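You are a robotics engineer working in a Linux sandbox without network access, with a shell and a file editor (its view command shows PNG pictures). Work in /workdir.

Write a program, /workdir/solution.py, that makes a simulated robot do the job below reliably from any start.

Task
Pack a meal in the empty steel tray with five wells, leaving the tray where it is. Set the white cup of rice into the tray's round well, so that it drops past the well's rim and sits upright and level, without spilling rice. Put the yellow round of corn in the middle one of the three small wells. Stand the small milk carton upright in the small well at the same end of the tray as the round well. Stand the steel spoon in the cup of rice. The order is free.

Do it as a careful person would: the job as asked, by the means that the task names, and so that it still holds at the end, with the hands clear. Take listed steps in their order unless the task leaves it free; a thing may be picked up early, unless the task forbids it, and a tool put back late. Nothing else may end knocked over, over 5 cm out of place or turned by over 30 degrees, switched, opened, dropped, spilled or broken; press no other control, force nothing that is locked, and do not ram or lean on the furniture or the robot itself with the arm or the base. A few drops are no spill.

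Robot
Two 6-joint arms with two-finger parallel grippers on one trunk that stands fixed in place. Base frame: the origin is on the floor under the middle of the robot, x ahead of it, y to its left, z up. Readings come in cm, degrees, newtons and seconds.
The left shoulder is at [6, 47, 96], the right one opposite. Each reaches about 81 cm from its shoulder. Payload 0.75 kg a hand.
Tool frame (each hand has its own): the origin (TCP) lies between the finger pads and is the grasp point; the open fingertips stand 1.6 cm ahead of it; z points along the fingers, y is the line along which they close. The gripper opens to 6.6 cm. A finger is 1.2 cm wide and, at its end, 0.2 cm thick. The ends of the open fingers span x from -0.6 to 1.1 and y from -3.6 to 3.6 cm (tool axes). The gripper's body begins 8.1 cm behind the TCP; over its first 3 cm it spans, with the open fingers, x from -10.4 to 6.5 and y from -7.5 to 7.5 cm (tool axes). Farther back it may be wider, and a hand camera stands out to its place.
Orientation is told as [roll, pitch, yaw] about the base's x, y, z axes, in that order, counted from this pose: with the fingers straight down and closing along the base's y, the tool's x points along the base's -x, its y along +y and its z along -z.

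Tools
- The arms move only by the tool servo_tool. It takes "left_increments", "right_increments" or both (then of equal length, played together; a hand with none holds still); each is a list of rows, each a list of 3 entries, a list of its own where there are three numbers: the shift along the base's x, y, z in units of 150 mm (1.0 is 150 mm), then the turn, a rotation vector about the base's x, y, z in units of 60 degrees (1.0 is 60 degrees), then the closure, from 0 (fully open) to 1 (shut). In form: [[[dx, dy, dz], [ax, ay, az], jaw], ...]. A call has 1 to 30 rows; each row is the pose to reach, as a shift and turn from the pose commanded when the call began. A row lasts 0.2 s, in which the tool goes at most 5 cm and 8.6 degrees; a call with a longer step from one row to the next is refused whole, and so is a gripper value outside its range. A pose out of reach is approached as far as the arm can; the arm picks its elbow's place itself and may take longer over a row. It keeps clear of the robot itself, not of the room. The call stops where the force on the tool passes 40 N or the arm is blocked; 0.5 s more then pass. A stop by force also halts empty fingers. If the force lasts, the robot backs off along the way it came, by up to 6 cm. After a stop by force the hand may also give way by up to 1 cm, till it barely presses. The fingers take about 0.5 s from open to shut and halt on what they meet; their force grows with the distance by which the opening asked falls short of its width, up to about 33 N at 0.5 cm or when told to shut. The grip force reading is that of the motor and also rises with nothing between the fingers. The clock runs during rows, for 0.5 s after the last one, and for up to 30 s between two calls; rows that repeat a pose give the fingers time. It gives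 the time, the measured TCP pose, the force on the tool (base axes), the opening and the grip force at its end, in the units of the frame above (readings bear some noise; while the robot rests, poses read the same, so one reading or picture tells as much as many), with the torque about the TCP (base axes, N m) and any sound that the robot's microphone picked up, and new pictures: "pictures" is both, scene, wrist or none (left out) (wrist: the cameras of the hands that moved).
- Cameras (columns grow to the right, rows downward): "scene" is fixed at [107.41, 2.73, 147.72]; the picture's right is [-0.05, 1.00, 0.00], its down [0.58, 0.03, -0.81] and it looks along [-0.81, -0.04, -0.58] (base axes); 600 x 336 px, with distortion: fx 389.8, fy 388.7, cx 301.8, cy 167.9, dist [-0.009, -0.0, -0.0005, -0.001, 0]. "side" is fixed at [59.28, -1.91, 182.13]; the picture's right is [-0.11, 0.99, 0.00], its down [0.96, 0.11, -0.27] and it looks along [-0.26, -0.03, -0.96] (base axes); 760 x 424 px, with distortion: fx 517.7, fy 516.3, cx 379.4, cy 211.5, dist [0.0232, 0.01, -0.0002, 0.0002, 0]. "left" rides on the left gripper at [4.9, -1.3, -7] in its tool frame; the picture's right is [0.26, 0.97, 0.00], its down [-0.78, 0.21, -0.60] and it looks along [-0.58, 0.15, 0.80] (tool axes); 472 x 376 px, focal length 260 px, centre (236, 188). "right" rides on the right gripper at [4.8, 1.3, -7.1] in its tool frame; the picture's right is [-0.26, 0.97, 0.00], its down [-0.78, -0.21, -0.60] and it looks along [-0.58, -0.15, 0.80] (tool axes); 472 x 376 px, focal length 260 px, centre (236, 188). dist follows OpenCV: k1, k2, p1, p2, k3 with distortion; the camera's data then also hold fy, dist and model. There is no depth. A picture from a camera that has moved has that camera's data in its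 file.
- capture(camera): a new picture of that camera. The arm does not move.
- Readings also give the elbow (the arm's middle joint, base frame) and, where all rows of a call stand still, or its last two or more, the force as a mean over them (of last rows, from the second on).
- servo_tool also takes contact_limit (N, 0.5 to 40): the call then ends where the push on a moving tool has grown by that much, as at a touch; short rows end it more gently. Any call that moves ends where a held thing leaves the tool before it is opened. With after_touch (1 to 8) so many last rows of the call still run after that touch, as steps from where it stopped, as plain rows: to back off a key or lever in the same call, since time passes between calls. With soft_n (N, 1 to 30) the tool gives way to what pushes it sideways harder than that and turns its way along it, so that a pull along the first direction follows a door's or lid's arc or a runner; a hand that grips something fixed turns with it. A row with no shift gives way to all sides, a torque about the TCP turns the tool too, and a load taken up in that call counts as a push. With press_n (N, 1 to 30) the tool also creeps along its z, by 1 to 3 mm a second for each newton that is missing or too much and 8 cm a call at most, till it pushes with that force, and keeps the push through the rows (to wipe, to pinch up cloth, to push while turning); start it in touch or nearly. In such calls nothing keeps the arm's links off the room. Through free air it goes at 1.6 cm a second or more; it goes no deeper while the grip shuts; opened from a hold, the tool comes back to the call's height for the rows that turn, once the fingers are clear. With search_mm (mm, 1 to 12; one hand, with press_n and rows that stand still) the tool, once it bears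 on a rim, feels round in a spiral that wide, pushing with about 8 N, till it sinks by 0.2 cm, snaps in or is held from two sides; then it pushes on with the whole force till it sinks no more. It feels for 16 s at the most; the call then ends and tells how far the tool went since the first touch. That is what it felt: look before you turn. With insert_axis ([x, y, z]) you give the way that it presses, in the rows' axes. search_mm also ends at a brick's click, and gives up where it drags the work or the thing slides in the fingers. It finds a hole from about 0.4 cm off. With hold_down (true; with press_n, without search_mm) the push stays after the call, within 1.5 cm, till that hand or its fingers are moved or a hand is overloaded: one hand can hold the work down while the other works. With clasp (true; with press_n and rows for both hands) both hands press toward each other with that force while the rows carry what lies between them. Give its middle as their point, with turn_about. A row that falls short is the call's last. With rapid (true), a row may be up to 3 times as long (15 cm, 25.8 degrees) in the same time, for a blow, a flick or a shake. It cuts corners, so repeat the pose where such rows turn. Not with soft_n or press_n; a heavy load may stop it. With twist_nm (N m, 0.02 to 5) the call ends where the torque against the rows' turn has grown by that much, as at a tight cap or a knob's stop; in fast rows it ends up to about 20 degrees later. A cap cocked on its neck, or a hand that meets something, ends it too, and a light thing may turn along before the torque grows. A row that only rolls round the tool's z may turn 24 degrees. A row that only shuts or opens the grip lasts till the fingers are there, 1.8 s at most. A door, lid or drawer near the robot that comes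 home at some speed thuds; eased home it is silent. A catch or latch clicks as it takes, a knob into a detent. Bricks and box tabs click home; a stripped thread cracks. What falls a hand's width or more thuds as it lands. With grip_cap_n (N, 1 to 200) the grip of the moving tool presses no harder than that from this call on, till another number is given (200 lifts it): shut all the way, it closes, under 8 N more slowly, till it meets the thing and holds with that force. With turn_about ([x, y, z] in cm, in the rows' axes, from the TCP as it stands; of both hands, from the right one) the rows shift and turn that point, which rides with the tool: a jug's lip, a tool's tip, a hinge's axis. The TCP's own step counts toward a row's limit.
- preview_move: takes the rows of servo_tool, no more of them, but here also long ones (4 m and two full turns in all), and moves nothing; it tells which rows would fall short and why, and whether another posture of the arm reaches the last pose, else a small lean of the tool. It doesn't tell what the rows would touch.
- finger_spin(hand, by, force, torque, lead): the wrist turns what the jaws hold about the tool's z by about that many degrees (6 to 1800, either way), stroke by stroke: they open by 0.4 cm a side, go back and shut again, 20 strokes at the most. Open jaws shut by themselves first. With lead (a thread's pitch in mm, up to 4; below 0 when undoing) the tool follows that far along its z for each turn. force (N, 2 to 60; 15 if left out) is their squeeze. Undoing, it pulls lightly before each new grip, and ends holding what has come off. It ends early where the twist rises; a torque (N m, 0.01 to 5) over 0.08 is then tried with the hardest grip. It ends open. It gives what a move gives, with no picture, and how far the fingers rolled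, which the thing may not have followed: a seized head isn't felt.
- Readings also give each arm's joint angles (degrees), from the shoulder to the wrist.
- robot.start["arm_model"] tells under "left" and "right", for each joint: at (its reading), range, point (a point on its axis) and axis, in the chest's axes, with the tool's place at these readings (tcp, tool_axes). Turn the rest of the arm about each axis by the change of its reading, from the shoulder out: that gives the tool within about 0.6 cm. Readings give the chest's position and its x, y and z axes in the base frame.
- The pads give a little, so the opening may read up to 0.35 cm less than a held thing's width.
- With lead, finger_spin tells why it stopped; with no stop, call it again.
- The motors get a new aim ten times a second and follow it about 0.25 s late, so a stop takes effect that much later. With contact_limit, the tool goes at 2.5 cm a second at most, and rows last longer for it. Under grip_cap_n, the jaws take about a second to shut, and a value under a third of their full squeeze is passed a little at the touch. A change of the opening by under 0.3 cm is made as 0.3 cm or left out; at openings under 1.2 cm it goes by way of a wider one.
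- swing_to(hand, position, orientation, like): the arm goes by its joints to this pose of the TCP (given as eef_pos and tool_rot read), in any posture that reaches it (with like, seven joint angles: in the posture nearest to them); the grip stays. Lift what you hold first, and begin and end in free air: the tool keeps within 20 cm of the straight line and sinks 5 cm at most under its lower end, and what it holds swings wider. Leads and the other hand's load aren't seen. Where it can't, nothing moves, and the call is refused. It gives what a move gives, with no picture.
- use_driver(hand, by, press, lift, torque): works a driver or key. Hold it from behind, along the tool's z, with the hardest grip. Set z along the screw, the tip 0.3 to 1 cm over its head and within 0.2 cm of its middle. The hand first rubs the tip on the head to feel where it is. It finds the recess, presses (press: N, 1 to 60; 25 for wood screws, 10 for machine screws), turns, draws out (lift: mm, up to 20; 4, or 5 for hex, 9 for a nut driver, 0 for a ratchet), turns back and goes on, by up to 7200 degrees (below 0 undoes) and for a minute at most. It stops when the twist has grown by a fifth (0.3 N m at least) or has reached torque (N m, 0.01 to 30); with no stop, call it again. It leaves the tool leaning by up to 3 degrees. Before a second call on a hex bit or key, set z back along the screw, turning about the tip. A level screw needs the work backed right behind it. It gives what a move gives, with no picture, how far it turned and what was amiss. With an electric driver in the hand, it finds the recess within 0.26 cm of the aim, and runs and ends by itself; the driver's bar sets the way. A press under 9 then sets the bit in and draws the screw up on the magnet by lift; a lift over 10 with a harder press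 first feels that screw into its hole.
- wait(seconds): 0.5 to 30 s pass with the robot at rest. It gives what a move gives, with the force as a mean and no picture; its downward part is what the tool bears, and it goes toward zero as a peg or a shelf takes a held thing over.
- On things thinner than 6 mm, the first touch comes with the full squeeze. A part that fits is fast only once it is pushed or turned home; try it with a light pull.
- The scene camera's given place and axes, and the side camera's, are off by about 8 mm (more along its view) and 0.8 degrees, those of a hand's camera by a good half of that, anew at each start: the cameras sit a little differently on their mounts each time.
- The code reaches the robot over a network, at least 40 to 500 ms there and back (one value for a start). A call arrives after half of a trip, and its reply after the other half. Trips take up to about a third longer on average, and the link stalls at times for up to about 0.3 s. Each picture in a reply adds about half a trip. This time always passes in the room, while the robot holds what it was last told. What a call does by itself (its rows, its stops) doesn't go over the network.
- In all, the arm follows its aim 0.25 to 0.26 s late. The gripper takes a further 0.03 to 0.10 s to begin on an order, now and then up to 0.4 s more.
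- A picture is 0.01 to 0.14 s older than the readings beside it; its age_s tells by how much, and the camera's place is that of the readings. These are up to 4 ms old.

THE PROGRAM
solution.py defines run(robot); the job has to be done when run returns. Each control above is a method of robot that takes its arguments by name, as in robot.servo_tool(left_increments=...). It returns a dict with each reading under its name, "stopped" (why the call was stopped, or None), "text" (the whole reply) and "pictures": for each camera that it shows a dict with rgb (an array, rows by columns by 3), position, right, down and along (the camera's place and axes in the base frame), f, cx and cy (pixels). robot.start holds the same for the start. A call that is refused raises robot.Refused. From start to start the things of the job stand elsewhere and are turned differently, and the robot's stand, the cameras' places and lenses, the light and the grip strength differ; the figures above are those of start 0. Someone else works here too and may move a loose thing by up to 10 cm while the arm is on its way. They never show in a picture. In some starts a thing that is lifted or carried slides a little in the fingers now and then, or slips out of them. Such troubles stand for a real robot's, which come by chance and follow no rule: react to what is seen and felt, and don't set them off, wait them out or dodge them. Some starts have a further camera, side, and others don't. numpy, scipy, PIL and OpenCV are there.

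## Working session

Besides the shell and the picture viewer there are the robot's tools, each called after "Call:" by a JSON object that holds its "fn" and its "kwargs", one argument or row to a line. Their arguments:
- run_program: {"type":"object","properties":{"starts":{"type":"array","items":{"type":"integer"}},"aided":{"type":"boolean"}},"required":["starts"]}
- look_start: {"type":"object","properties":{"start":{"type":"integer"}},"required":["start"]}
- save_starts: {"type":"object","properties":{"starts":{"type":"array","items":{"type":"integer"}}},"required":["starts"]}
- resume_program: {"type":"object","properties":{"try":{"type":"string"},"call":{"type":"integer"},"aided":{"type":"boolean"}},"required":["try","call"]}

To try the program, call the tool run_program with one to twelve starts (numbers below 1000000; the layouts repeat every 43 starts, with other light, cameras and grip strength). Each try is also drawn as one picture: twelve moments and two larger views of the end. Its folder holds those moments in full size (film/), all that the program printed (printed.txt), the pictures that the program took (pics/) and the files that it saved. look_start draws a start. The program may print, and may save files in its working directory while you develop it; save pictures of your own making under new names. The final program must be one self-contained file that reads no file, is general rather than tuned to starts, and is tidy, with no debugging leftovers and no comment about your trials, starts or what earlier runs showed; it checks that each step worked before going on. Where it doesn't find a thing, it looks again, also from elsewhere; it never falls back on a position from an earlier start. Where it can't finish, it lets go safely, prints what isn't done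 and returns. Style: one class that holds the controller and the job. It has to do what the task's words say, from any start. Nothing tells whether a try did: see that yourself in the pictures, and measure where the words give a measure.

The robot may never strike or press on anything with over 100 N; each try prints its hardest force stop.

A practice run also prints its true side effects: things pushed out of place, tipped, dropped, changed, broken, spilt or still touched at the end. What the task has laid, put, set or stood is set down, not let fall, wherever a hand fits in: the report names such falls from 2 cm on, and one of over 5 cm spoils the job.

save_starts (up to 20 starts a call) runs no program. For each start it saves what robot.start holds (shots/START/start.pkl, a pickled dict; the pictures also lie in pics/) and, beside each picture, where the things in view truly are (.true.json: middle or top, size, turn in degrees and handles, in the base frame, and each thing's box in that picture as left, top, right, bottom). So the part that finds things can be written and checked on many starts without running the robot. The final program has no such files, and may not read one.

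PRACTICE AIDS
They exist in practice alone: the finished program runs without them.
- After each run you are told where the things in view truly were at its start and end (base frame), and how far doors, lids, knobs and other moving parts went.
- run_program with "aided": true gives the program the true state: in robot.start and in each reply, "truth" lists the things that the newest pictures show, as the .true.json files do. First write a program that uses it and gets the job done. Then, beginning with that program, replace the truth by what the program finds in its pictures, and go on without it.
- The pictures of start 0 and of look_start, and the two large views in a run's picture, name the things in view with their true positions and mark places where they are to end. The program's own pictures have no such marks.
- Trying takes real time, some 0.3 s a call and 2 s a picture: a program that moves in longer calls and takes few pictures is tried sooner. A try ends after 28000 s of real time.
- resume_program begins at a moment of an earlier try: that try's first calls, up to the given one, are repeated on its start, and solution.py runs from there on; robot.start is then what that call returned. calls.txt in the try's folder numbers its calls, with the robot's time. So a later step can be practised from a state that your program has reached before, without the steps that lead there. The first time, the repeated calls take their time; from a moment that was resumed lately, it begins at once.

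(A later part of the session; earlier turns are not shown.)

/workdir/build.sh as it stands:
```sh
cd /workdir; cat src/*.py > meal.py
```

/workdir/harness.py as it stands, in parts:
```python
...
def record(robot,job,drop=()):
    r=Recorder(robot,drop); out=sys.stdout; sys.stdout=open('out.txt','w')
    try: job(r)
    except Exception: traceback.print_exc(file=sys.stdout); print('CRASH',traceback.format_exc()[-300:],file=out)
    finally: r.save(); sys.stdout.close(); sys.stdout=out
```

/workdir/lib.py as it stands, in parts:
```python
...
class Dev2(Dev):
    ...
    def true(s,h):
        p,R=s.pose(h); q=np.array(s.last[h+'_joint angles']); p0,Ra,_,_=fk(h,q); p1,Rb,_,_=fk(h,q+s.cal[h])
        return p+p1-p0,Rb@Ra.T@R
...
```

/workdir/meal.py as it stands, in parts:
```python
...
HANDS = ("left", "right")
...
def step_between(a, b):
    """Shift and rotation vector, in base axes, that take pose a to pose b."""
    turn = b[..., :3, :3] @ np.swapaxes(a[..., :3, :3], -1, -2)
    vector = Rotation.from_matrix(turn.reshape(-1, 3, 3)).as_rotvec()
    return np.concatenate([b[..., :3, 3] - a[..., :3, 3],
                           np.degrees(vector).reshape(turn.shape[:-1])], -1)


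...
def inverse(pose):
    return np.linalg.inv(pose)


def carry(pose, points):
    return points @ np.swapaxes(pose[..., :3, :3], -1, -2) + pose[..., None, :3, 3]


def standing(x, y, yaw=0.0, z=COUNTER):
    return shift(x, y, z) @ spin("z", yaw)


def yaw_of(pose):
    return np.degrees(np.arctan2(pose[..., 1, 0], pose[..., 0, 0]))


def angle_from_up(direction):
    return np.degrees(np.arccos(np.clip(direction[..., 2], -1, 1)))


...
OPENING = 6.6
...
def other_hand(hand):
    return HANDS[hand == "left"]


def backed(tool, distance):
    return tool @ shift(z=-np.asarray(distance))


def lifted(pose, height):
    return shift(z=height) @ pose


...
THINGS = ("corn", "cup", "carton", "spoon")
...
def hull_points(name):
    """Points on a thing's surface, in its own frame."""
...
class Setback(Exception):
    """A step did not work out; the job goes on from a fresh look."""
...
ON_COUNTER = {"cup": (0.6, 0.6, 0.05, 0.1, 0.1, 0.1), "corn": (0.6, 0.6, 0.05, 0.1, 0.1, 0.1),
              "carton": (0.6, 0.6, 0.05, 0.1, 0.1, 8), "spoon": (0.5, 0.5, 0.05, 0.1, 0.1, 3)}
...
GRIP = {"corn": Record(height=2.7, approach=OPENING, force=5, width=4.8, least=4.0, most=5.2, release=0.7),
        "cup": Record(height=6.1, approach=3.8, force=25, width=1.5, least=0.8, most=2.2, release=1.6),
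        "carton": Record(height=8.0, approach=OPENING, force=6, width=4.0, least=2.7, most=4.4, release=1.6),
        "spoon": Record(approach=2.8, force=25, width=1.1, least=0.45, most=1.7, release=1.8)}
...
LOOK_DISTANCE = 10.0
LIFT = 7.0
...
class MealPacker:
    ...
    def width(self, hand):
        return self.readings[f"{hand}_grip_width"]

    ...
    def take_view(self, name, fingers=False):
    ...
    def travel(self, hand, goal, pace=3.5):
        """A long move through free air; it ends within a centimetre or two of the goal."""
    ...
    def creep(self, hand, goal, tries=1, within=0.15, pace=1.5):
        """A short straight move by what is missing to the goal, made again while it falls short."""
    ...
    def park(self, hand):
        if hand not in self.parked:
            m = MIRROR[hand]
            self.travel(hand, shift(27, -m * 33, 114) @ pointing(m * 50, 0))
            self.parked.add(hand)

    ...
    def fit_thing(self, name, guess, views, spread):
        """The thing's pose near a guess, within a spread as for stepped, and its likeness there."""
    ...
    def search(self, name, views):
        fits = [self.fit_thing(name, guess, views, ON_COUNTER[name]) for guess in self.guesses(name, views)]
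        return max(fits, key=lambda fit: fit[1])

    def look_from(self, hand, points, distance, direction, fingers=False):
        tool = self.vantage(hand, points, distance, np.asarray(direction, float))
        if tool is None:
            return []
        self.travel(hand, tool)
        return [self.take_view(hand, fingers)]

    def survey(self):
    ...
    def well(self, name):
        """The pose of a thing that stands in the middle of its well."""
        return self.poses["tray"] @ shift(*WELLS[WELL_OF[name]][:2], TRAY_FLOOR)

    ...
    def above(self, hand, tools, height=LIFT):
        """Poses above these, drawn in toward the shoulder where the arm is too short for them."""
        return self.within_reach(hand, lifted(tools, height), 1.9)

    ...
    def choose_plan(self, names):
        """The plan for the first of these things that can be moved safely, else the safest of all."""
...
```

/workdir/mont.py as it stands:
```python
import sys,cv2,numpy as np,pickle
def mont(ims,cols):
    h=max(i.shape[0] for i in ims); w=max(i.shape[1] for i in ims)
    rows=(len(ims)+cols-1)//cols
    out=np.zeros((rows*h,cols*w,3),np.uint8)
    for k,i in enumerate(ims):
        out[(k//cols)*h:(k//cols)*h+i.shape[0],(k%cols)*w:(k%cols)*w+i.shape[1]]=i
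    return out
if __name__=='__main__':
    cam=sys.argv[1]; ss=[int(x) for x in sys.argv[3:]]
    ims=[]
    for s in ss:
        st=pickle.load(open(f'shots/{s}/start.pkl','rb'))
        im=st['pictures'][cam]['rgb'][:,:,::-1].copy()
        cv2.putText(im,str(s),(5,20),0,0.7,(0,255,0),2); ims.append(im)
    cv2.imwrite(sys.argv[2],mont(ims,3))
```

```bash
cd /workdir && cat src/5_job.py src/6_plan.py
```

```text
    # ------------------------------------------------------------ finding the tray and the fixtures

    def find_tray(self, views):
        """Takes the place on which the views agree most."""
        yaws = np.arange(0, 360, 5)
        found = np.array([peak for view in views for peak in peaks(
            match_map(edge_map(view, COUNTER + TRAY_DECK)[0], TRAY_EDGES, yaws, 0.3), yaws, 1, 3)])
        alike = (norm(found[:, None, :2] - found[:, :2]) < 6) & (abs(wrap(found[:, None, 2] - found[:, 2])) < 15)
        x, y, yaw, _ = found[(alike @ found[:, 3] ** 2 + found[:, 3] ** 2).argmax()]
        self.tray_found_at = standing(x, y, yaw)
        self.forget("tray")
        for view in views:
            self.place_view(view)

    def find_station(self, views):
        """Slides the orange sealer's shape over the counter till it fills the orange in the views."""
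        shape = np.vstack([block(*(np.linspace(a + 0.5, b - 0.5, n) for a, b, n in zip(low, high, (6, 6, 2))))
                           for low, high in SEALER])
        corners = block(np.arange(35, 70), np.arange(-55, -12), [COUNTER])
        score = sum(sample((2 * colour_mask(view, "orange") - 1) * view.free,
                           project(view, corners[:, None] + shape)[0]).mean(1) for view in views)
        self.station = corners[score.argmax()]

    # ------------------------------------------------------------ finding the things

    def unhidden(self, view, points, name):
        """Which points the view sees past the tray, the fixtures and the other things."""
        toward = view.pose[:3, 3] - points
        reach = np.minimum(np.geomspace(0.5, 45, 26)[:, None], norm(toward))
        rays = points + reach[..., None] * toward / norm(toward)[:, None]
        return self.distance(rays, (name, "spoon")).min(0) > -0.15

    def sights(self, name, pose, views):
        """(view, the thing's edges that can show in it) for the views that see it at this pose."""
        pairs = []
        for view in views:
            edge = own_edges(name, carry(inverse(pose), view.pose[None, :3, 3])[0])
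            points = carry(pose, edge[:, :3])
            if sample(view.free, project(view, points)[0]).sum() > 8:
                edge = edge[self.unhidden(view, points, name)]
                if len(edge) > 8:
                    pairs.append((view, edge))
        return pairs

    def likeness(self, name, pose, views):
        """How well the views bear out the thing at this pose: near 1 if they all show it, 0 if none."""
        agreeing, seen, coloured, shown = np.zeros(2), np.full(2, 10.0), 1.0, 2.0
        for view, edge in self.sights(name, pose, views):
            support, in_sight = edge_support(view, pose, edge, 0.07)
            parts = np.array([first_part(name, edge), ~first_part(name, edge)])
            agreeing += parts @ support
            seen += parts @ in_sight
            if name in COLOURS:
                points = carry(pose, coloured_points(name, carry(inverse(pose), view.pose[None, :3, 3])[0]))
                if len(points):
                    pixels = project(view, points)[0]
                    weight = sample(view.free, pixels) * self.unhidden(view, points, name)
                    coloured += sample(colour_mask(view, COLOURS[name]), pixels) @ weight
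                    shown += weight.sum()
        return np.sqrt(np.maximum(agreeing / seen, 0).prod()) * min(1.0, 2 * coloured / shown)

    def fit_thing(self, name, guess, views, spread):
        """The thing's pose near a guess, within a spread as for stepped, and its likeness there."""
        covariance = np.diag(np.square(spread, dtype=float))
        sights = self.sights(name, guess, views)
        if not sights:
            return guess, 0.0
        steps = scatter(covariance, 600)
        slack = np.clip(max(spread[:3]) / 4, 0.1, 0.3)
        support = sum(edge_support(view, stepped(guess, steps), edge, slack)[0].sum(1) for view, edge in sights)
        step = steps[support.argmax()]
        for slacks in ((slack, 0.1), (0.06, 0.04)):
            step = fit_edges(self.sights(name, stepped(guess, step), views), guess, covariance, slacks, step)[0]
        pose = stepped(guess, step)
        return pose, self.likeness(name, pose, views)

    def colour_map(self, name, views, z):
        """For each cell of the counter, how much the views agree on the thing's colour at height z."""
        votes, seen = 0.0, 0.5
        for view in views:
            pixels = project(view, map_points(COUNTER + z))[0]
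            votes = votes + sample(colour_mask(view, COLOURS[name]) * view.free, pixels)
            seen = seen + sample(view.free, pixels)
        return cv2.GaussianBlur(votes / seen, (0, 0), 1.2 / CELL)

    def guesses(self, name, views):
        """Likely poses of a thing that stands as it should, anywhere on the counter."""
        height, edge, yaws = {"cup": (CUP_HEIGHT, CUP_EDGES, [0]),
                              "corn": (CORN_HEIGHT, CORN_EDGES, [0]),
                              "carton": (CARTON[2], CARTON_EDGES[CARTON_EDGES[:, 2] == CARTON[2]], range(0, 180, 10)),
                              "spoon": (0.55, SPOON_EDGES, range(0, 360, 4))}[name]
        maps = [edge_map(view, COUNTER + height) for view in views]
        field = sum(edges for edges, _ in maps) / (sum(free for _, free in maps) + 1)[..., None]
        part = first_part(name, edge)
        first, second = (match_map(field, edges, yaws, 0.2) for edges in (edge[part], edge[~part]))
        scores = (first + second + 2 * np.minimum(first, second)) / 4
        if name in COLOURS:
            scores += self.colour_map(name, views, 2.0)
        cells = map_points(COUNTER + 1)
        skip = THINGS if name == "spoon" else (*THINGS, "tray")
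        scores[:, (self.distance(cells, skip) < 0.5) | (MAP_X < self.station[0] + COUNTER_FRONT - 1)] = -1
        return [standing(x, y, yaw) for x, y, yaw, _ in peaks(scores, yaws, 5, 2.5)]

    def search(self, name, views):
        fits = [self.fit_thing(name, guess, views, ON_COUNTER[name]) for guess in self.guesses(name, views)]
        return max(fits, key=lambda fit: fit[1])

    def look_from(self, hand, points, distance, direction, fingers=False):
        tool = self.vantage(hand, points, distance, np.asarray(direction, float))
        if tool is None:
            return []
        self.travel(hand, tool)
        return [self.take_view(hand, fingers)]

    def survey(self):
        for hand in HANDS:
            self.grip(hand, OPENING)
            self.park(hand)
        views = [self.take_view(name, True) for name in (*self.fixed_cameras, *HANDS)]
        self.find_tray(views)
        self.find_station(views)
        for hand in HANDS:
            m = MIRROR[hand]
            tray = carry(self.poses["tray"], TRAY_EDGES[::10, :3])
            front = self.station[0] + COUNTER_FRONT
            strip = block(front + np.array([2, 8, 14]), -m * np.arange(-12, 25, 4), [COUNTER])
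            side = block(front + np.arange(2, 31, 7), -m * np.arange(10, 41, 6), [COUNTER + 3])
            for points, distance, direction in ((tray, 32, (0, 0, -1)), (tray, 32, (0.2, m, -1)),
                                                (strip, 32, (0.3, 0, -1)), (side, 34, (0, 0, -1))):
                views += self.look_from(hand, points, distance, direction, True)
            self.park(hand)
        self.recalibrate(views)
        return views

    # ------------------------------------------------------------ planning

    def well(self, name):
        """The pose of a thing that stands in the middle of its well."""
        return self.poses["tray"] @ shift(*WELLS[WELL_OF[name]][:2], TRAY_FLOOR)

    def margin(self, hand, ways, width, slack=0.0):
        """How safe the ways (arrays of tool poses) are: 1 with ample room and reach, 0 or less with none."""
        margin = np.ones(len(ways[0]))
        for tools in ways:
            margin = np.minimum(margin, joints_for(hand, tools)[1] / 1.5)
        for tools in ways:
            ok = margin > 0
            if ok.any():
                fingers = self.finger_room(lifted(tools[ok], slack), width)
                room = np.minimum((fingers + 0.1) / 0.7, self.body_room(hand, tools[ok]) / 1.8)
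                margin[ok] = np.minimum(margin[ok], room)
        return margin

    def above(self, hand, tools, height=LIFT):
        """Poses above these, drawn in toward the shoulder where the arm is too short for them."""
        return self.within_reach(hand, lifted(tools, height), 1.9)

    def pick_margin(self, hand, name, tools):
        """The margin for coming down the fingers' line to a grip, and for lifting from it."""
        ways = [backed(tools, d) for d in (0, 2, 5, LOOK_DISTANCE)] + [lifted(tools, 3), self.above(hand, tools)]
        return self.margin(hand, ways, GRIP[name].approach, 0.8 * (name == "spoon"))

    def put_margin(self, hand, name, tools):
        ways = [lifted(tools, h) for h in (0, 2, 4)] + [self.above(hand, tools)]
        with self.without(name):
            return self.margin(hand, ways, GRIP[name].width + GRIP[name].release)

    def without(self, name):
        """Takes a thing off the map for the time of a with block."""
        return Absent(self.poses, name)

    def plan_level(self, hand, name, pose, goal):
        """The best grip that takes a thing to the goal with no turn but about the vertical."""
        azimuths = np.arange(0, 360, 15)
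        # The corn lies deep in its well: where the hand doesn't fit, it is held higher or let go a little early.
        tilt, roll, side, higher, early = grid((0, 15, 25, 35, 40, 45, 50, 55), (0, 180),
                                               (-1, 1) if name == "cup" else (0,),
                                               (0, 0.4) if name == "corn" else (0,),
                                               (0, 0.6, 1.2) if name == "corn" else (0,))
        grips = (spin("z", azimuths)[:, None] @ shift(0, side * CUP_PINCH, GRIP[name].height + higher)
                 @ pointing(0, tilt, roll) @ shift(*-PINCH))
        picks, puts = pose @ grips, lifted(goal @ grips, early)
        square = (azimuths % 90 == 0) | (name != "carton")
        taking = np.full(grips.shape[:2], -1.0)
        taking[square] = self.pick_margin(hand, name, picks[square].reshape(-1, 4, 4)).reshape(-1, len(tilt))
        taking = taking[:, None]
        putting = self.put_margin(hand, name, puts.reshape(-1, 4, 4)).reshape(-1, len(tilt))
        twist = joints_for(hand, picks)[0][:, None, :, 5] - joints_for(hand, puts)[0][..., 5]
        turn = wrap(yaw_of(goal) + azimuths - yaw_of(pose) - azimuths[:, None])[..., None]
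        margin = np.where((abs(turn) < 140) & (abs(twist) < 170), np.minimum(taking, putting), -1)
        score = (margin + 0.1 * (taking + putting) - 0.003 * tilt - 0.0005 * abs(turn)
                 + 0.08 * square[:, None] - 0.25 * higher - 0.3 * early)
        i, j, k = np.unravel_index(score.argmax(), score.shape)
        return Record(hand=hand, name=name, pick=picks[i, k], put=puts[j, k], early=early[k], relay=None,
                      margin=margin[i, j, k], score=score[i, j, k])

    def spoon_goals(self):
        """Poses of the spoon with its bowl at the cup's bottom and its handle against the rim."""
        azimuth, face = grid(np.arange(0, 360, 10), (0, 180))
        foot = CUP_INSIDE - 0.35 - (CUP_HEIGHT - SPOON_FOOT) * np.tan(np.radians(SPOON_LEAN))
        return (shift(*self.poses["cup"][:3, 3]) @ spin("z", azimuth) @ shift(foot, 0, SPOON_FOOT)
                @ spin("y", 90 + SPOON_LEAN) @ spin("x", face) @ shift(-SPOON_END, 0, -0.6))

    def plan_spoon(self, hand, pose):
        along, tilt, roll = grid((-3.0, -4.5, -6.0), (-15, 0, 15, 30, 45), (0, 180))
        grips = shift(along, 0, 0.3 * abs(np.sin(np.radians(tilt)))) @ pointing(0, tilt, roll) @ shift(*-FINGERTIP)
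        taking = self.pick_margin(hand, "spoon", pose @ grips)
        goals = self.spoon_goals()
        puts = goals[:, None] @ grips
        putting = self.put_margin(hand, "spoon", puts.reshape(-1, 4, 4)).reshape(len(goals), -1)
        margin = np.minimum(taking, putting)
        wrist_bend = joints_for(hand, puts)[0][..., 4]
        score = (margin + 0.1 * (taking + putting) - 0.002 * abs(tilt - 20) + 0.03 * along
                 + 0.002 * np.minimum(wrist_bend, 45))
        j, k = np.unravel_index(score.argmax(), score.shape)
        return Record(hand=hand, name="spoon", pick=pose @ grips[k], put=puts[j, k], early=0, relay=None,
                      margin=margin[j, k], score=score[j, k])

    def plan_direct(self, name):
        pose = self.poses[name]
        plans = [self.plan_spoon(hand, pose) if name == "spoon" else self.plan_level(hand, name, pose, self.well(name))
                 for hand in HANDS]
        return max(plans, key=lambda plan: plan.score)

    def plan_relay(self, name):
        """Sets a thing down on a free spot of the counter, from which it goes into its well more safely."""
        pose = self.poses[name]
        spots = self.station + block(COUNTER_FRONT + np.arange(7, 34, 2), np.arange(6, 53, 2), [0])
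        with self.without(name):
            free = self.distance(spots + (0, 0, 1), ("counter",)) - (CUP_FLANGE if name == "cup" else 3)
            far = np.max([norm(spots - SHOULDER[hand]) for hand in HANDS], 0)
            merit = np.where(free > 1.5, np.minimum(free, 7) - 0.4 * np.maximum(far - 64, 0), -np.inf)
        best = None
        for _ in range(6):
            k = merit.argmax()
            if np.isinf(merit[k]):
                break
            merit[norm(spots - spots[k]) < 5] = -np.inf
            spot = standing(*spots[k, :2])
            first = max((self.plan_level(hand, name, pose, spot) for hand in HANDS), key=lambda plan: plan.score)
            with self.without(name):
                self.poses[name] = first.put @ inverse(first.pick) @ pose
                second = self.plan_direct(name)
            first.relay, first.margin = spot, min(first.margin, second.margin)
            first.score = min(first.score, second.score) - 0.3
            if best is None or first.score > best.score:
                best = first
            if first.margin > 0.9:
                break
        return best

    def choose_plan(self, names):
        """The plan for the first of these things that can be moved safely, else the safest of all."""
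        plans = []
        for name in names:
            options = [self.plan_direct(name)]
            if options[0].score < 0.55 and name != "spoon":
                options.append(self.plan_relay(name))
            plans.append(max(filter(None, options), key=lambda plan: plan.score))
            if plans[-1].margin > 0.35:
                break
        return max(plans, key=lambda plan: plan.margin)
```

```bash
cd /workdir && cat src/7_act.py harness.py dv.py solution.py m2.py
```

```text
    # ------------------------------------------------------------ picking and putting

    def adjust(self, plan, views):
        """Looks at the thing that is to be picked and moves the planned grip along with it."""
        name, before = plan.name, self.poses[plan.name]
        pose, likeness = self.fit_thing(name, before, views, ON_COUNTER[name])
        self.log("adjust", name, pose, likeness)
        if likeness < 0.25:
            del self.poses[name]
            raise Setback(f"the {name} is no longer where it was")
        self.poses[name] = pose
        plan.pick = pose @ inverse(before) @ plan.pick

    def pick(self, plan):
        hand, name, grip = plan.hand, plan.name, GRIP[plan.name]
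        self.park(other_hand(hand))
        self.grip(hand, OPENING)
        self.travel(hand, backed(plan.pick, LOOK_DISTANCE))
        views = [self.take_view(hand)]
        self.adjust(plan, views)
        self.creep(hand, backed(plan.pick, 4), 2, 0.4)
        self.adjust(plan, [self.take_view(hand)])
        self.grip(hand, grip.approach)
        self.creep(hand, backed(plan.pick, 2), 2, 0.25)
        if name == "spoon":
            self.creep(hand, lifted(plan.pick, 0.6), 3, 0.2)
            self.creep(hand, lifted(plan.pick, -0.6))
        else:
            self.creep(hand, plan.pick, 3)
        self.log("at grip", name, step_between(plan.pick, self.tool(hand)))
        self.grip(hand, 0, grip.force)
        self.log("shut", name, self.width(hand), self.readings[f"{hand}_grasp_force"])
        if not grip.least < self.width(hand) < grip.most:
            raise Setback(f"the grip on the {name} is {self.width(hand)} cm wide")
        tool = self.tool(hand)
        self.held[hand] = name, inverse(tool) @ self.poses.pop(name)
        self.creep(hand, lifted(tool, LIFT + 2))

    def look_at_load(self, hand):
        name, in_hand = self.held[hand]
        views = [self.take_view(camera) for camera in (hand, *self.fixed_cameras)]
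        guess = self.tool(hand) @ in_hand
        pose, likeness = self.fit_thing(name, guess, views, (0.5, 0.5, 0.7, 5, 5, 3))
        self.log("load", name, pose, likeness, step_between(guess, pose), self.width(hand))
        if likeness > 0.25 and name == "cup":
            self.held[hand] = name, inverse(self.tool(hand)) @ pose

    def put_pose(self, plan):
        """The tool pose that brings what it holds to the goal, turned as was planned."""
        name, in_hand = self.held[plan.hand]
        if name == "spoon":
            return plan.goal @ inverse(in_hand)
        return standing(*plan.goal[:2, 3], yaw_of(plan.put @ in_hand), plan.goal[2, 3]) @ inverse(in_hand)

    def put(self, plan):
        hand, name = plan.hand, plan.name
        self.look_at_load(hand)
        self.travel(hand, lifted(self.put_pose(plan), LIFT + (2 if name == "spoon" else 0)), 2.0)
        self.look_at_load(hand)
        if name != "spoon":
            plan.goal = self.well(name)
        tool = self.put_pose(plan)
        for height, tries in ((5, 3), (2.5, 2), (1.0, 1), (0, 2)):
            self.creep(hand, lifted(tool, height), tries, 0.2)
        self.log("at put", name, step_between(tool, self.tool(hand)))
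        self.poses[name] = self.tool(hand) @ self.held.pop(hand)[1]
        self.grip(hand, self.width(hand) + GRIP[name].release)
        self.creep(hand, backed(self.tool(hand), 8) if name == "spoon" else lifted(self.tool(hand), LIFT + 2))
        self.grip(hand, OPENING)

    def inspect(self, hand, name):
        pose = self.poses[name]
        views = self.look_from(hand, carry(pose, hull_points(name)), 22, (0, 0, -1))
        views += [self.take_view(camera) for camera in self.fixed_cameras]
        found, likeness = self.fit_thing(name, pose, views, (0.6, 0.6, 0.3, 3, 3, 3) if name != "spoon" else (1, 1, 1, 10, 10, 10))
        self.log("inspect", name, found, likeness)
        self.poses[name] = found

    def log(self, *what):
        pass

    def pack(self):
        views = self.survey()
        for name in THINGS:
            self.poses[name], likeness = self.search(name, views)
            self.log("found", name, self.poses[name], likeness)
        for name in THINGS:
            plan = self.plan_direct(name)
            self.log("plan", name, plan)
            self.pick(plan)
            self.put(plan)
            self.inspect(plan.hand, name)
        for hand in HANDS:
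            self.park(hand)


def run(robot):
    MealPacker(robot).pack()
"""development: records a run, and replays it"""
import pickle, sys, cv2, numpy as np, traceback, time
def pack(rep):
    d=dict(rep); d['pictures']={n:{**p,'rgb':cv2.imencode('.png',np.asarray(p['rgb']))[1]} for n,p in (rep.get('pictures') or {}).items()}; return d
def unpack(rep):
    d=dict(rep); d['pictures']={n:{**p,'rgb':cv2.imdecode(p['rgb'],1)} for n,p in rep['pictures'].items()}; return d
class Recorder:
    def __init__(s,robot,drop=()):
        s.r=robot; s.start=dict(robot.start); s.Refused=robot.Refused
        s.start['pictures']={n:p for n,p in s.start['pictures'].items() if n not in drop}
        s.log=[('start',{},pack(s.start))]; s.truth={}; s.note(s.start)
    def note(s,rep):
        for t in rep.get('truth') or []: s.truth[t['name']]=t
    def __getattr__(s,name):
        def call(**kw):
            rep=getattr(s.r,name)(**kw); s.log.append((name,kw,pack(rep))); s.note(rep); return rep
        return call
    def save(s): pickle.dump(s.log,open('log.pkl','wb'))
class End(BaseException): pass
class Replay:
    class Refused(Exception): pass
    def __init__(s,path,drop=()):
        s.log=pickle.load(open(path+'/log.pkl','rb')); s.start=unpack(s.log[0][2]); s.k=0; s.truth={}; s.note(s.start)
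        s.start['pictures']={n:p for n,p in s.start['pictures'].items() if n not in drop}
    note=Recorder.note
    def next(s,name,**kw):
        s.k+=1
        if s.k>=len(s.log) or s.log[s.k][0]!=name or kw.get('camera')!=s.log[s.k][1].get('camera'): raise End(s.k)
        rep=unpack(s.log[s.k][2]); s.note(rep); return rep
    def __getattr__(s,name): return lambda **kw: s.next(name,**kw)
def record(robot,job,drop=()):
    r=Recorder(robot,drop); out=sys.stdout; sys.stdout=open('out.txt','w')
    try: job(r)
    except Exception: traceback.print_exc(file=sys.stdout); print('CRASH',traceback.format_exc()[-300:],file=out)
    finally: r.save(); sys.stdout.close(); sys.stdout=out
"""development helpers"""
from meal import *
import meal, pickle, glob, json, os, time
from mont import mont
np.set_printoptions(precision=2,suppress=True,linewidth=170)
KEY={'cup':'rice measuring cup','corn':'corn round','carton':'small plain milk carton','spoon':'tasting spoon','tray':'steel meal tray'}
def shot(s):
    st=pickle.load(open(f'/workdir/shots/{s}/start.pkl','rb')); d={}
    for f in glob.glob(f'/workdir/shots/{s}/pics/*.true.json'):
        for t in json.load(open(f))['things']: d[t['name']]=t
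    return st,d
def true_pose(d,name):
    if name=='tray':
        if KEY['tray'] in d: t=d[KEY['tray']]; return standing(*t['centre'][:2],t['yaw'])
        t=d['left meal tray middle small well']; return standing(*t['top'][:2],t['yaw'])@shift(5.4)
    t=d[KEY[name]]; return standing(*t['centre'][:2],t['yaw'],COUNTER if name=='spoon' else t['foot_top_z'][0])
def offset(d): return np.round((np.array(d['counter cloth']['centre'][:2])-(39.4,31.8))/5)*5
def canvas(v,sc=1): return cv2.resize((v.rgb[:,:,::-1]*255).astype(np.uint8),None,fx=sc,fy=sc,interpolation=cv2.INTER_CUBIC)
def dots(im,v,P,sc=1,col=(0,255,0),r=0):
    q,z=project(v,P)
    for u,w in ((q+0.5)*sc-0.5)[z>1]:
        if abs(u)<5000 and abs(w)<5000: cv2.circle(im,(int(round(u)),int(round(w))),r,col,-1)
    return im
def wire(lo,hi):
    c=block(*zip(lo,hi)); return np.vstack([line_edge(a,b,0.3)[:,:3] for i,a in enumerate(c) for b in c[:i] if (a!=b).sum()==1])
def fixed_view(st,d,n):
    v=make_view(n,st['pictures'][n]); T=true_pose(d,'tray'); C=np.diag([1.5,1.5,1,.5,.5,.8])**2
    S=scatter(C,1500); k=edge_support(v,stepped(T,S),TRAY_EDGES[::2],0.3)[0].sum(1).argmax()
    x,_=fit_edges([(v,TRAY_EDGES)],T,C,(.3,.2,.1),S[k]); v.pose=T@inverse(stepped(T,x))@v.pose; return v
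import harness
def replay(run,drop=()):
    r=harness.Replay(run,drop); m=MealPacker(r); return r,m,m.survey()
def srun(run): return int(run.split('start')[1])
def err(name,T,m_tray,d):
    t=m_tray@inverse(true_pose(d,'tray'))@true_pose(d,name); e=step_between(t,T); a=wrap(yaw_of(T)-yaw_of(t))
    a={'carton':(a+90)%180-90,'spoon':a}.get(name,0); return norm(e[:2]),a
import sys; sys.path.insert(0,'/workdir')
import harness, meal, numpy as np, time
def job(r):
    m=meal.MealPacker(r); t=time.process_time(); vs=m.survey()
    for v in vs: print(v.name,np.round(v.pose[:3,3]),np.round(v.pose[:3,2],2),{k:round(float(getattr(v,k)),2) for k in ('in_sight','quality','surprise','finger_quality') if getattr(v,k,None) is not None})
    print(m.station,np.round(m.poses['tray'][:2,3],2),meal.yaw_of(m.poses['tray']),r.truth.get('steel meal tray'))
    print(np.round(m.state.reshape(-1,6),2)); print('cpu',time.process_time()-t,'t',m.readings['t'])
def run(robot): harness.record(robot,job)
import sys,cv2,glob,os
from mont import mont
out=sys.argv[1]; cols=int(sys.argv[2]); sc=float(sys.argv[3]); ims=[]
for f in sys.argv[4:]:
    im=cv2.imread(f)
    if sc!=1: im=cv2.resize(im,None,fx=sc,fy=sc,interpolation=cv2.INTER_CUBIC if sc>1 else cv2.INTER_AREA)
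    cv2.putText(im,os.path.basename(f)[:-4],(5,15),0,0.5,(0,255,0),1); ims.append(im)
cv2.imwrite(out,mont(ims,cols))
```

```bash
cd /workdir && python m2.py v/s0.png 2 1 start0/pics/000_scene.png start0/pics/000_side.png start0/pics/000_left.png start0/pics/000_right.png && cat t18.py && cat t17.py && cat t13.py && ls runs runs/009* | head -50; python - <<'E'
import json
d=json.load(open('/workdir/shots/0/pics/'+[f for f in __import__('os').listdir('/workdir/shots/0/pics') if f.endswith('side.true.json')][0]))
for t in d['things']: print({k:v for k,v in t.items() if k!='box'})
E
```

```text
from dv import *
import sys
PARK=lambda h: shift(27,-MIRROR[h]*33,114)@pointing(MIRROR[h]*50,0)
def setup(s):
    st,d=shot(s); m=MealPacker.__new__(MealPacker); m.poses={n:true_pose(d,n) for n in KEY}; m.station=np.r_[offset(d)+(50.5,-34),85]
    m.tool=PARK; m.held={}; m.width=lambda h:6.6; return m
if __name__=='__main__':
  for s in map(int,sys.argv[1:]) if sys.argv[1:] else range(33):
    m=setup(s); out=[]; t0=time.time(); todo=list(THINGS)
    while todo and len(out)<8:
        p=m.choose_plan([n for n in todo if n!='spoon'] or todo); n=p.name; h=p.hand
        r1=m.route(h,PARK(h),backed(p.pick,LOOK_DISTANCE),False)[1]
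        m.held={h:(n,inverse(p.pick)@m.poses.pop(n))}; m.width=lambda h:GRIP[n].width
        r2=m.route(h,m.above(h,p.pick),m.above(h,p.put),n!='spoon')[1]
        m.poses[n]=lifted(p.put@m.held.pop(h)[1],-p.early); m.width=lambda h:6.6
        out.append(f"{n[:4]}{'*' if p.relay is not None else ' '}{h[0]} m{p.margin:4.2f} t{angle_from_up(-p.put[:3,2]):2.0f} e{p.early:.1f} r{min(r1,r2):.1f}")
        if p.relay is None: todo.remove(n)
    print(f'{s:2}','|'.join(out),round(time.time()-t0))
from dv import *
import sys
for s in map(int,sys.argv[1:]):
    poses,st,vs=pickle.load(open(f'/tmp/sv{s}.pkl','rb')); d=shot(s%43)[1]
    m=MealPacker.__new__(MealPacker); m.poses=dict(poses); m.station=st
    for tag,V in (('all',vs),('noside',[v for v in vs if v.name!='side']),('scene+park',[vs[0],vs[2],vs[3]]),('scene',vs[:1])):
        out=[]; t0=time.time()
        for n in THINGS:
            f=m.search(n,V); e=err(n,f[0][0],poses['tray'],d); other=max([q for T,q in f if norm(T[:2,3]-f[0][0][:2,3])>1.5]+[0])
            out.append(f"{n[:4]} {e[0]:4.1f} {e[1]:4.0f} {f[0][1]:.2f}/{other:.2f}")
        print(f'{s:2} {tag:10}',' | '.join(out),round(time.time()-t0))
from dv import *
import sys
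for run in sorted(glob.glob('runs/009*')):
    r,m,vs=replay(run); d=shot(srun(run)%43)[1]
    print(run[5:],'tray',step_between(true_pose(d,'tray'),m.poses['tray'])[[0,1,5]],'st',m.station[:2]-offset(d)-(50.5,-34),'q',np.array([v.quality or 0 for v in vs]),'fq',min(getattr(v,'finger_quality',1) for v in vs).round(2),'\n    sur',np.array([v.surprise for v in vs]),np.array([m.state[BLOCK[h,'joints']] for h in HANDS]).ravel())
    pickle.dump((m.poses,m.station,vs),open(f'/tmp/sv{srun(run)}.pkl','wb'))
runs:
003_start0
004_start1
004_start11
004_start9
005_start11
006_start11
007_start9
008_start9
009_start0
009_start10
009_start11
009_start2
009_start3
009_start5

runs/009_start0:
calls.txt
film
film.png
log.pkl
out.txt
pics
printed.txt
solution.py

runs/009_start10:
calls.txt
film
film.png
log.pkl
out.txt
pics
printed.txt
solution.py

runs/009_start11:
calls.txt
film
film.png
log.pkl
out.txt
pics
printed.txt
solution.py

runs/009_start2:
calls.txt
film
film.png
{'name': 'rice measuring cup', 'centre': [43.6, -23.5, 88.5], 'size': [9.0, 9.0, 7.0], 'yaw': -164.0, 'tilt': 0, 'foot_top_z': [85.0, 92.0]}
{'name': 'left meal tray round well', 'top': [50.5, -4.6, 85.3], 'size': [9.2, 9.2], 'yaw': -90.0}
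{'name': 'corn round', 'centre': [56.6, 24.4, 86.8], 'size': [4.9, 4.7, 3.6], 'yaw': 75.0, 'tilt': 0, 'foot_top_z': [85.0, 88.6]}
{'name': 'left meal tray middle small well', 'top': [59.1, 5.4, 85.3], 'size': [7.6, 7.6], 'yaw': -90.0}
{'name': 'small plain milk carton', 'centre': [35.4, 11.8, 89.7], 'size': [4.0, 3.2, 9.5], 'yaw': 94.0, 'tilt': 0, 'foot_top_z': [85.0, 94.5]}
{'name': 'left meal tray corner well', 'top': [49.8, 5.4, 85.3], 'size': [7.6, 7.8], 'yaw': -90.0}
{'name': 'tasting spoon', 'centre': [32.8, -7.6, 85.2], 'size': [15.2, 3.6, 0.8], 'yaw': -113.0, 'tilt': 3, 'foot_top_z': [84.5, 86.0]}
{'name': 'counter cloth', 'centre': [39.4, 31.8, 85.1], 'corners': [[29.3, 38.0, 85.1], [29.5, 26.1, 85.1], [49.5, 25.9, 85.1], [49.4, 37.8, 85.1]], 'top_z': 85.8, 'own_corners': [[49.5, 25.9, 85.1], [49.4, 26.1, 85.3], [29.4, 26.4, 85.2], [29.5, 26.1, 85.1]], 'lies_open': 0.52}
{'name': 'steel meal tray', 'centre': [59.1, 0.0, 87.3], 'size': [21.6, 29.6, 4.6], 'yaw': -90.0, 'tilt': 0, 'foot_top_z': [85.0, 89.6]}
```

View /workdir/v/s0.png

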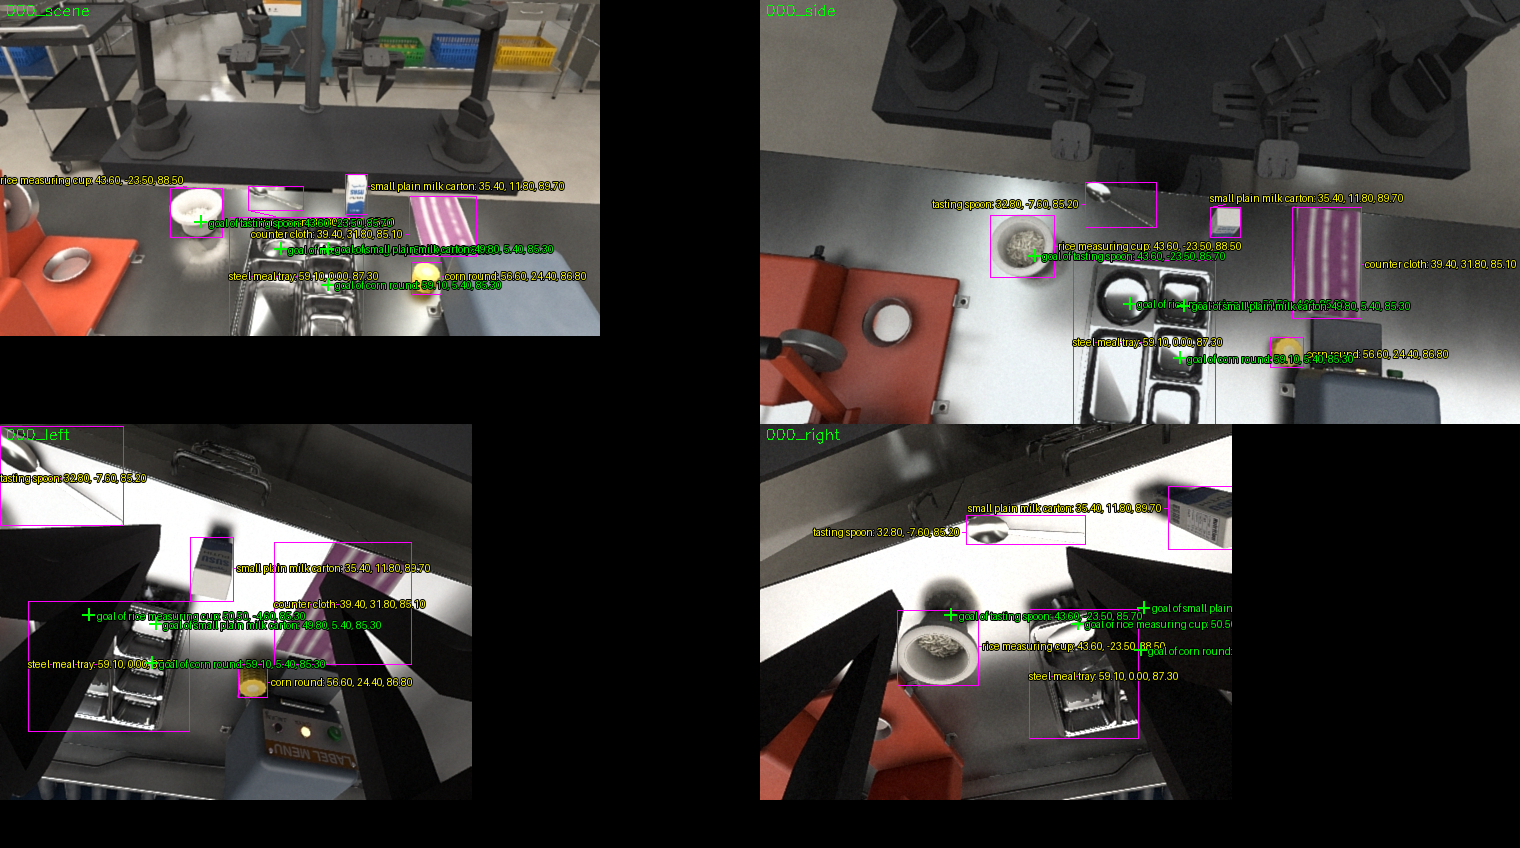

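```bash
cd /workdir && cat > src/7_act.py <<'E'

    # ------------------------------------------------------------ picking and putting

    def adjust(self, plan, views):
        """Looks at the thing that is to be picked and moves the planned grip along with it."""
        name, before = plan.name, self.poses[plan.name]
        pose, likeness = self.fit_thing(name, before, views, ON_COUNTER[name])
        self.log("adjust", name, pose, likeness)
        if likeness < 0.25:
            del self.poses[name]
            raise Setback(f"the {name} is no longer where it was")
        self.poses[name] = pose
        plan.pick = pose @ inverse(before) @ plan.pick

    def pick(self, plan):
        hand, name, grip = plan.hand, plan.name, GRIP[plan.name]
        plan.goal = plan.put @ inverse(plan.pick) @ self.poses[name]
        self.park(other_hand(hand))
        self.grip(hand, OPENING)
        self.travel(hand, backed(plan.pick, LOOK_DISTANCE))
        views = [self.take_view(hand)]
        self.adjust(plan, views)
        self.creep(hand, backed(plan.pick, 4), 2, 0.4)
        self.adjust(plan, [self.take_view(hand)])
        self.grip(hand, grip.approach)
        self.creep(hand, backed(plan.pick, 2), 2, 0.25)
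        if name == "spoon":
            self.creep(hand, lifted(plan.pick, 0.6), 3, 0.2)
            self.creep(hand, lifted(plan.pick, -0.6))
        else:
            self.creep(hand, plan.pick, 3)
        self.log("at grip", name, step_between(plan.pick, self.tool(hand)))
        self.grip(hand, 0, grip.force)
        self.log("shut", name, self.width(hand), self.readings[f"{hand}_grasp_force"])
        if not grip.least < self.width(hand) < grip.most:
            raise Setback(f"the grip on the {name} is {self.width(hand)} cm wide")
        tool = self.tool(hand)
        self.held[hand] = name, inverse(tool) @ self.poses.pop(name)
        self.creep(hand, self.above(hand, tool, LIFT + 2))

    def look_at_load(self, hand):
        name, in_hand = self.held[hand]
        views = [self.take_view(camera) for camera in (hand, *self.fixed_cameras)]
        guess = self.tool(hand) @ in_hand
        pose, likeness = self.fit_thing(name, guess, views, (0.5, 0.5, 0.7, 5, 5, 3))
        self.log("load", name, pose, likeness, step_between(guess, pose), self.width(hand))
        if likeness > 0.25 and name == "cup":
            self.held[hand] = name, inverse(self.tool(hand)) @ pose

    def put_pose(self, plan):
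        """The tool pose that brings what it holds to the goal, turned as was planned."""
        name, in_hand = self.held[plan.hand]
        if name == "spoon":
            return plan.goal @ inverse(in_hand)
        spot = self.well(name) if plan.relay is None else plan.relay
        return standing(*spot[:2, 3], yaw_of(plan.put @ in_hand), spot[2, 3] + plan.early) @ inverse(in_hand)

    def put(self, plan):
        hand, name = plan.hand, plan.name
        self.look_at_load(hand)
        self.travel(hand, self.above(hand, self.put_pose(plan), LIFT + (2 if name == "spoon" else 0)), 2.0)
        self.look_at_load(hand)
        tool = self.put_pose(plan)
        for height, tries in ((5, 3), (2.5, 2), (1.0, 1), (0, 2)):
            self.creep(hand, lifted(tool, height), tries, 0.2)
        self.log("at put", name, step_between(tool, self.tool(hand)))
        self.poses[name] = lifted(self.tool(hand) @ self.held.pop(hand)[1], -plan.early)
        self.grip(hand, self.width(hand) + GRIP[name].release)
        self.creep(hand, backed(self.tool(hand), 8) if name == "spoon" else self.above(hand, self.tool(hand), LIFT + 2))
        self.grip(hand, OPENING)

    def inspect(self, hand, name):
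        pose = self.poses[name]
        views = self.look_from(hand, carry(pose, hull_points(name)), 22, (0, 0, -1))
        views += [self.take_view(camera) for camera in self.fixed_cameras]
        found, likeness = self.fit_thing(name, pose, views, (0.6, 0.6, 0.3, 3, 3, 3) if name != "spoon" else (1, 1, 1, 10, 10, 10))
        self.log("inspect", name, found, likeness)
        self.poses[name] = found

    def log(self, *what):
        pass

    def pack(self):
        views = self.survey()
        for name in THINGS:
            self.poses[name], likeness = self.search(name, views)
            self.log("found", name, self.poses[name], likeness)
        todo = list(THINGS)
        while todo:
            plan = self.choose_plan([name for name in todo if name != "spoon"] or todo)
            self.log("plan", plan.name, plan)
            try:
                self.pick(plan)
                self.put(plan)
                self.inspect(plan.hand, plan.name)
            except Setback as setback:
                self.log("setback", plan.name, str(setback))
                self.take_view("scene")
                self.take_view("side")
                self.take_view(plan.hand)
                return
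            if plan.relay is None:
                todo.remove(plan.name)
        for hand in HANDS:
            self.park(hand)


def run(robot):
    MealPacker(robot).pack()
E
sh build.sh
cat > devrun.py <<'E'
"""development: the program with a log"""
import meal, harness, time, numpy as np
from meal import *
np.set_printoptions(precision=2,suppress=True,linewidth=170)
KEY={'cup':'rice measuring cup','corn':'corn round','carton':'small plain milk carton','spoon':'tasting spoon','tray':'steel meal tray'}
def fmt(m,name,x):
    if isinstance(x,Record):
        return f"{x.hand} m{x.margin:.2f} pick{x.pick[:3,3]} t{angle_from_up(-x.pick[:3,2]):.0f} put{x.put[:3,3]} t{angle_from_up(-x.put[:3,2]):.0f} e{x.early} {'RELAY' if x.relay is not None else ''}"
    if isinstance(x,np.ndarray) and x.shape==(4,4):
        c=carry(x,np.array([[0,0,{'cup':3.5,'corn':1.8,'carton':4.75,'spoon':0.3,'tray':2.3}[name]]]))[0]
        s=f"{c} y{yaw_of(x):.0f} t{angle_from_up(x[:3,2]):.0f}"
        t=m.robot.truth.get(KEY[name])
        if t: s+=f" TRUE d{c-t['centre']} y{t['yaw']:.0f} t{t.get('tilt')}"
        return s
    if isinstance(x,(float,np.floating)): return f'{x:.2f}'
    return str(x)
class Logged(MealPacker):
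    def log(s,tag,name,*what):
        print(f"[{getattr(s.robot,'k',None) if isinstance(s.robot,harness.Replay) else len(s.robot.log)-1} t{s.readings['t']:.0f}]",tag,name,*[fmt(s,name,x) for x in what],flush=True)
def job(r):
    t=time.process_time(); m=Logged(r); m.pack(); print('cpu',round(time.process_time()-t),'t',m.readings['t'])
E
cat > solution.py <<'E'
import sys; sys.path.insert(0,'/workdir')
import harness, devrun
def run(robot): harness.record(robot,devrun.job)
E
```

```text
(no output)
```

Call:
{"fn": "run_program", "kwargs": {
  "starts": [0,2],
  "aided": true
}}

```text
start 0: the program ran to its end; ended at 300 s after 172 calls; force stops 0; side effects: none; picture: runs/010_start0/film.png
truly, at the start (base frame, cm): rice measuring cup middle [43.6, -23.5, 88.5], turned -164.0 degrees; left meal tray round well top [50.5, -4.6, 85.3], turned -90.0 degrees; corn round middle [56.6, 24.4, 86.8], turned 75.0 degrees; left meal tray middle small well top [59.1, 5.4, 85.3], turned -90.0 degrees; small plain milk carton middle [35.4, 11.8, 89.7], turned 94.0 degrees; left meal tray corner well top [49.8, 5.4, 85.3], turned -90.0 degrees; tasting spoon middle [32.8, -7.6, 85.2], turned -113.0 degrees; counter cloth middle [39.4, 31.8, 85.1], its own corners [[49.5, 25.9, 85.1], [49.4, 26.1, 85.3], [29.4, 26.4, 85.2], [29.5, 26.1, 85.1]], 52% lying open; steel meal tray middle [59.1, 0.0, 87.3], turned -90.0 degrees
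truly, at the end (base frame, cm): rice measuring cup middle [50.5, -4.3, 88.9], turned -176.0 degrees; left meal tray round well top [50.4, -4.4, 85.3], turned -89.0 degrees; corn round middle [58.8, 5.6, 87.1], turned -15.0 degrees; left meal tray middle small well top [58.9, 5.7, 85.3], turned -89.0 degrees; small plain milk carton middle [50.0, 5.4, 90.1], turned 90.0 degrees; left meal tray corner well top [49.6, 5.6, 85.3], turned -89.0 degrees; tasting spoon middle [32.8, -7.6, 85.2], turned -113.0 degrees; steel meal tray middle [59.0, 0.3, 87.3], turned -89.0 degrees; packing counter third column first drawer middle [48.2, 10.0, 67.1], slid to 0.0 (shut 0.0, open 43.2); counter cloth middle [39.4, 31.8, 85.1], its own corners [[49.5, 25.9, 85.1], [49.4, 26.1, 85.3], [29.4, 26.4, 85.2], [29.5, 26.1, 85.1]], 52% lying open; cup sealer lever middle [65.2, -45.0, 110.3], turned to -0.0 degrees (shut 0.0, open 63.0); cup sealer switch middle [48.7, -59.5, 89.0], turned to 0.0 degrees (shut 0.0, open 90.0)
truly, parts that move: label printer start button slides from 0 (shut) to 5 (open) mm: -0 at the start, -0 to -0 on the way, -0 at the end; cup sealer lever turns from 0 (shut) to 63 (open) degrees: -0 at the start, -0 to -0 on the way, -0 at the end; cup sealer switch turns from 0 (shut) to 90 (open) degrees: 0 at the start, 0 to 0 on the way, 0 at the end; packing counter third column first drawer slides from 0 (shut) to 432 (open) mm: 0 at the start, 0 to 0 on the way, 0 at the end

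start 2: the program ran to its end; ended at 287 s after 163 calls; force stops 0; side effects: none; picture: runs/010_start2/film.png
truly, at the start (base frame, cm): rice measuring cup middle [44.1, -33.7, 88.5], turned -169.0 degrees; left meal tray round well top [61.1, -10.6, 85.3], turned 3.0 degrees; corn round middle [47.8, 19.4, 86.8], turned 162.0 degrees; left meal tray middle small well top [50.7, -2.5, 85.3], turned 3.0 degrees; small plain milk carton middle [40.0, 6.8, 89.7], turned 158.0 degrees; left meal tray corner well top [51.2, -11.8, 85.3], turned 3.0 degrees; tasting spoon middle [37.9, -12.3, 85.2], turned -94.0 degrees; steel meal tray middle [56.1, -2.2, 87.3], turned 3.0 degrees; counter cloth middle [39.4, 31.8, 85.1], its own corners [[49.5, 25.9, 85.1], [49.4, 26.1, 85.3], [29.4, 26.4, 85.2], [29.5, 26.1, 85.1]], 52% lying open; cup sealer lever middle [65.2, -45.0, 110.3], turned to -0.0 degrees (shut 0.0, open 63.0)
truly, at the end (base frame, cm): rice measuring cup middle [60.9, -10.4, 88.9], turned -170.0 degrees; left meal tray round well top [61.1, -10.6, 85.3], turned 3.0 degrees; corn round middle [51.0, -2.6, 87.1], turned 165.0 degrees; left meal tray middle small well top [50.7, -2.5, 85.3], turned 3.0 degrees; small plain milk carton middle [51.4, -11.8, 90.1], turned -177.0 degrees; left meal tray corner well top [51.2, -11.8, 85.3], turned 3.0 degrees; tasting spoon middle [61.8, -6.0, 92.9], turned -106.0 degrees; counter cloth middle [39.4, 31.8, 85.1], its own corners [[49.5, 25.9, 85.1], [49.4, 26.1, 85.3], [29.4, 26.4, 85.2], [29.5, 26.1, 85.1]], 52% lying open; label printer start button middle [58.3, 40.0, 93.2], slid to -0.0 (shut 0.0, open 0.5); cup sealer lever middle [65.2, -45.0, 110.3], turned to -0.0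 degrees (shut 0.0, open 63.0); cup sealer switch middle [48.7, -59.5, 89.0], turned to 0.0 degrees (shut 0.0, open 90.0)
truly, parts that move: cup sealer lever turns from 0 (shut) to 63 (open) degrees: -0 at the start, -0 to -0 on the way, -0 at the end; cup sealer switch turns from 0 (shut) to 90 (open) degrees: 0 at the start, 0 to 0 on the way, 0 at the end; label printer start button slides from 0 (shut) to 5 (open) mm: -0 at the start, -0 to -0 on the way, -0 at the end; packing counter third column first drawer slides from 0 (shut) to 432 (open) mm: 0 at the start, 0 to 0 on the way, 0 at the end; sealing film roll turns from 0 (shut) to 360 (open) degrees: 0 at the start, 0 to 0 on the way, 0 at the end; packing counter third column second drawer slides from 0 (shut) to 432 (open) mm: 0 at the start, 0 to 0 on the way, 0 at the end
```

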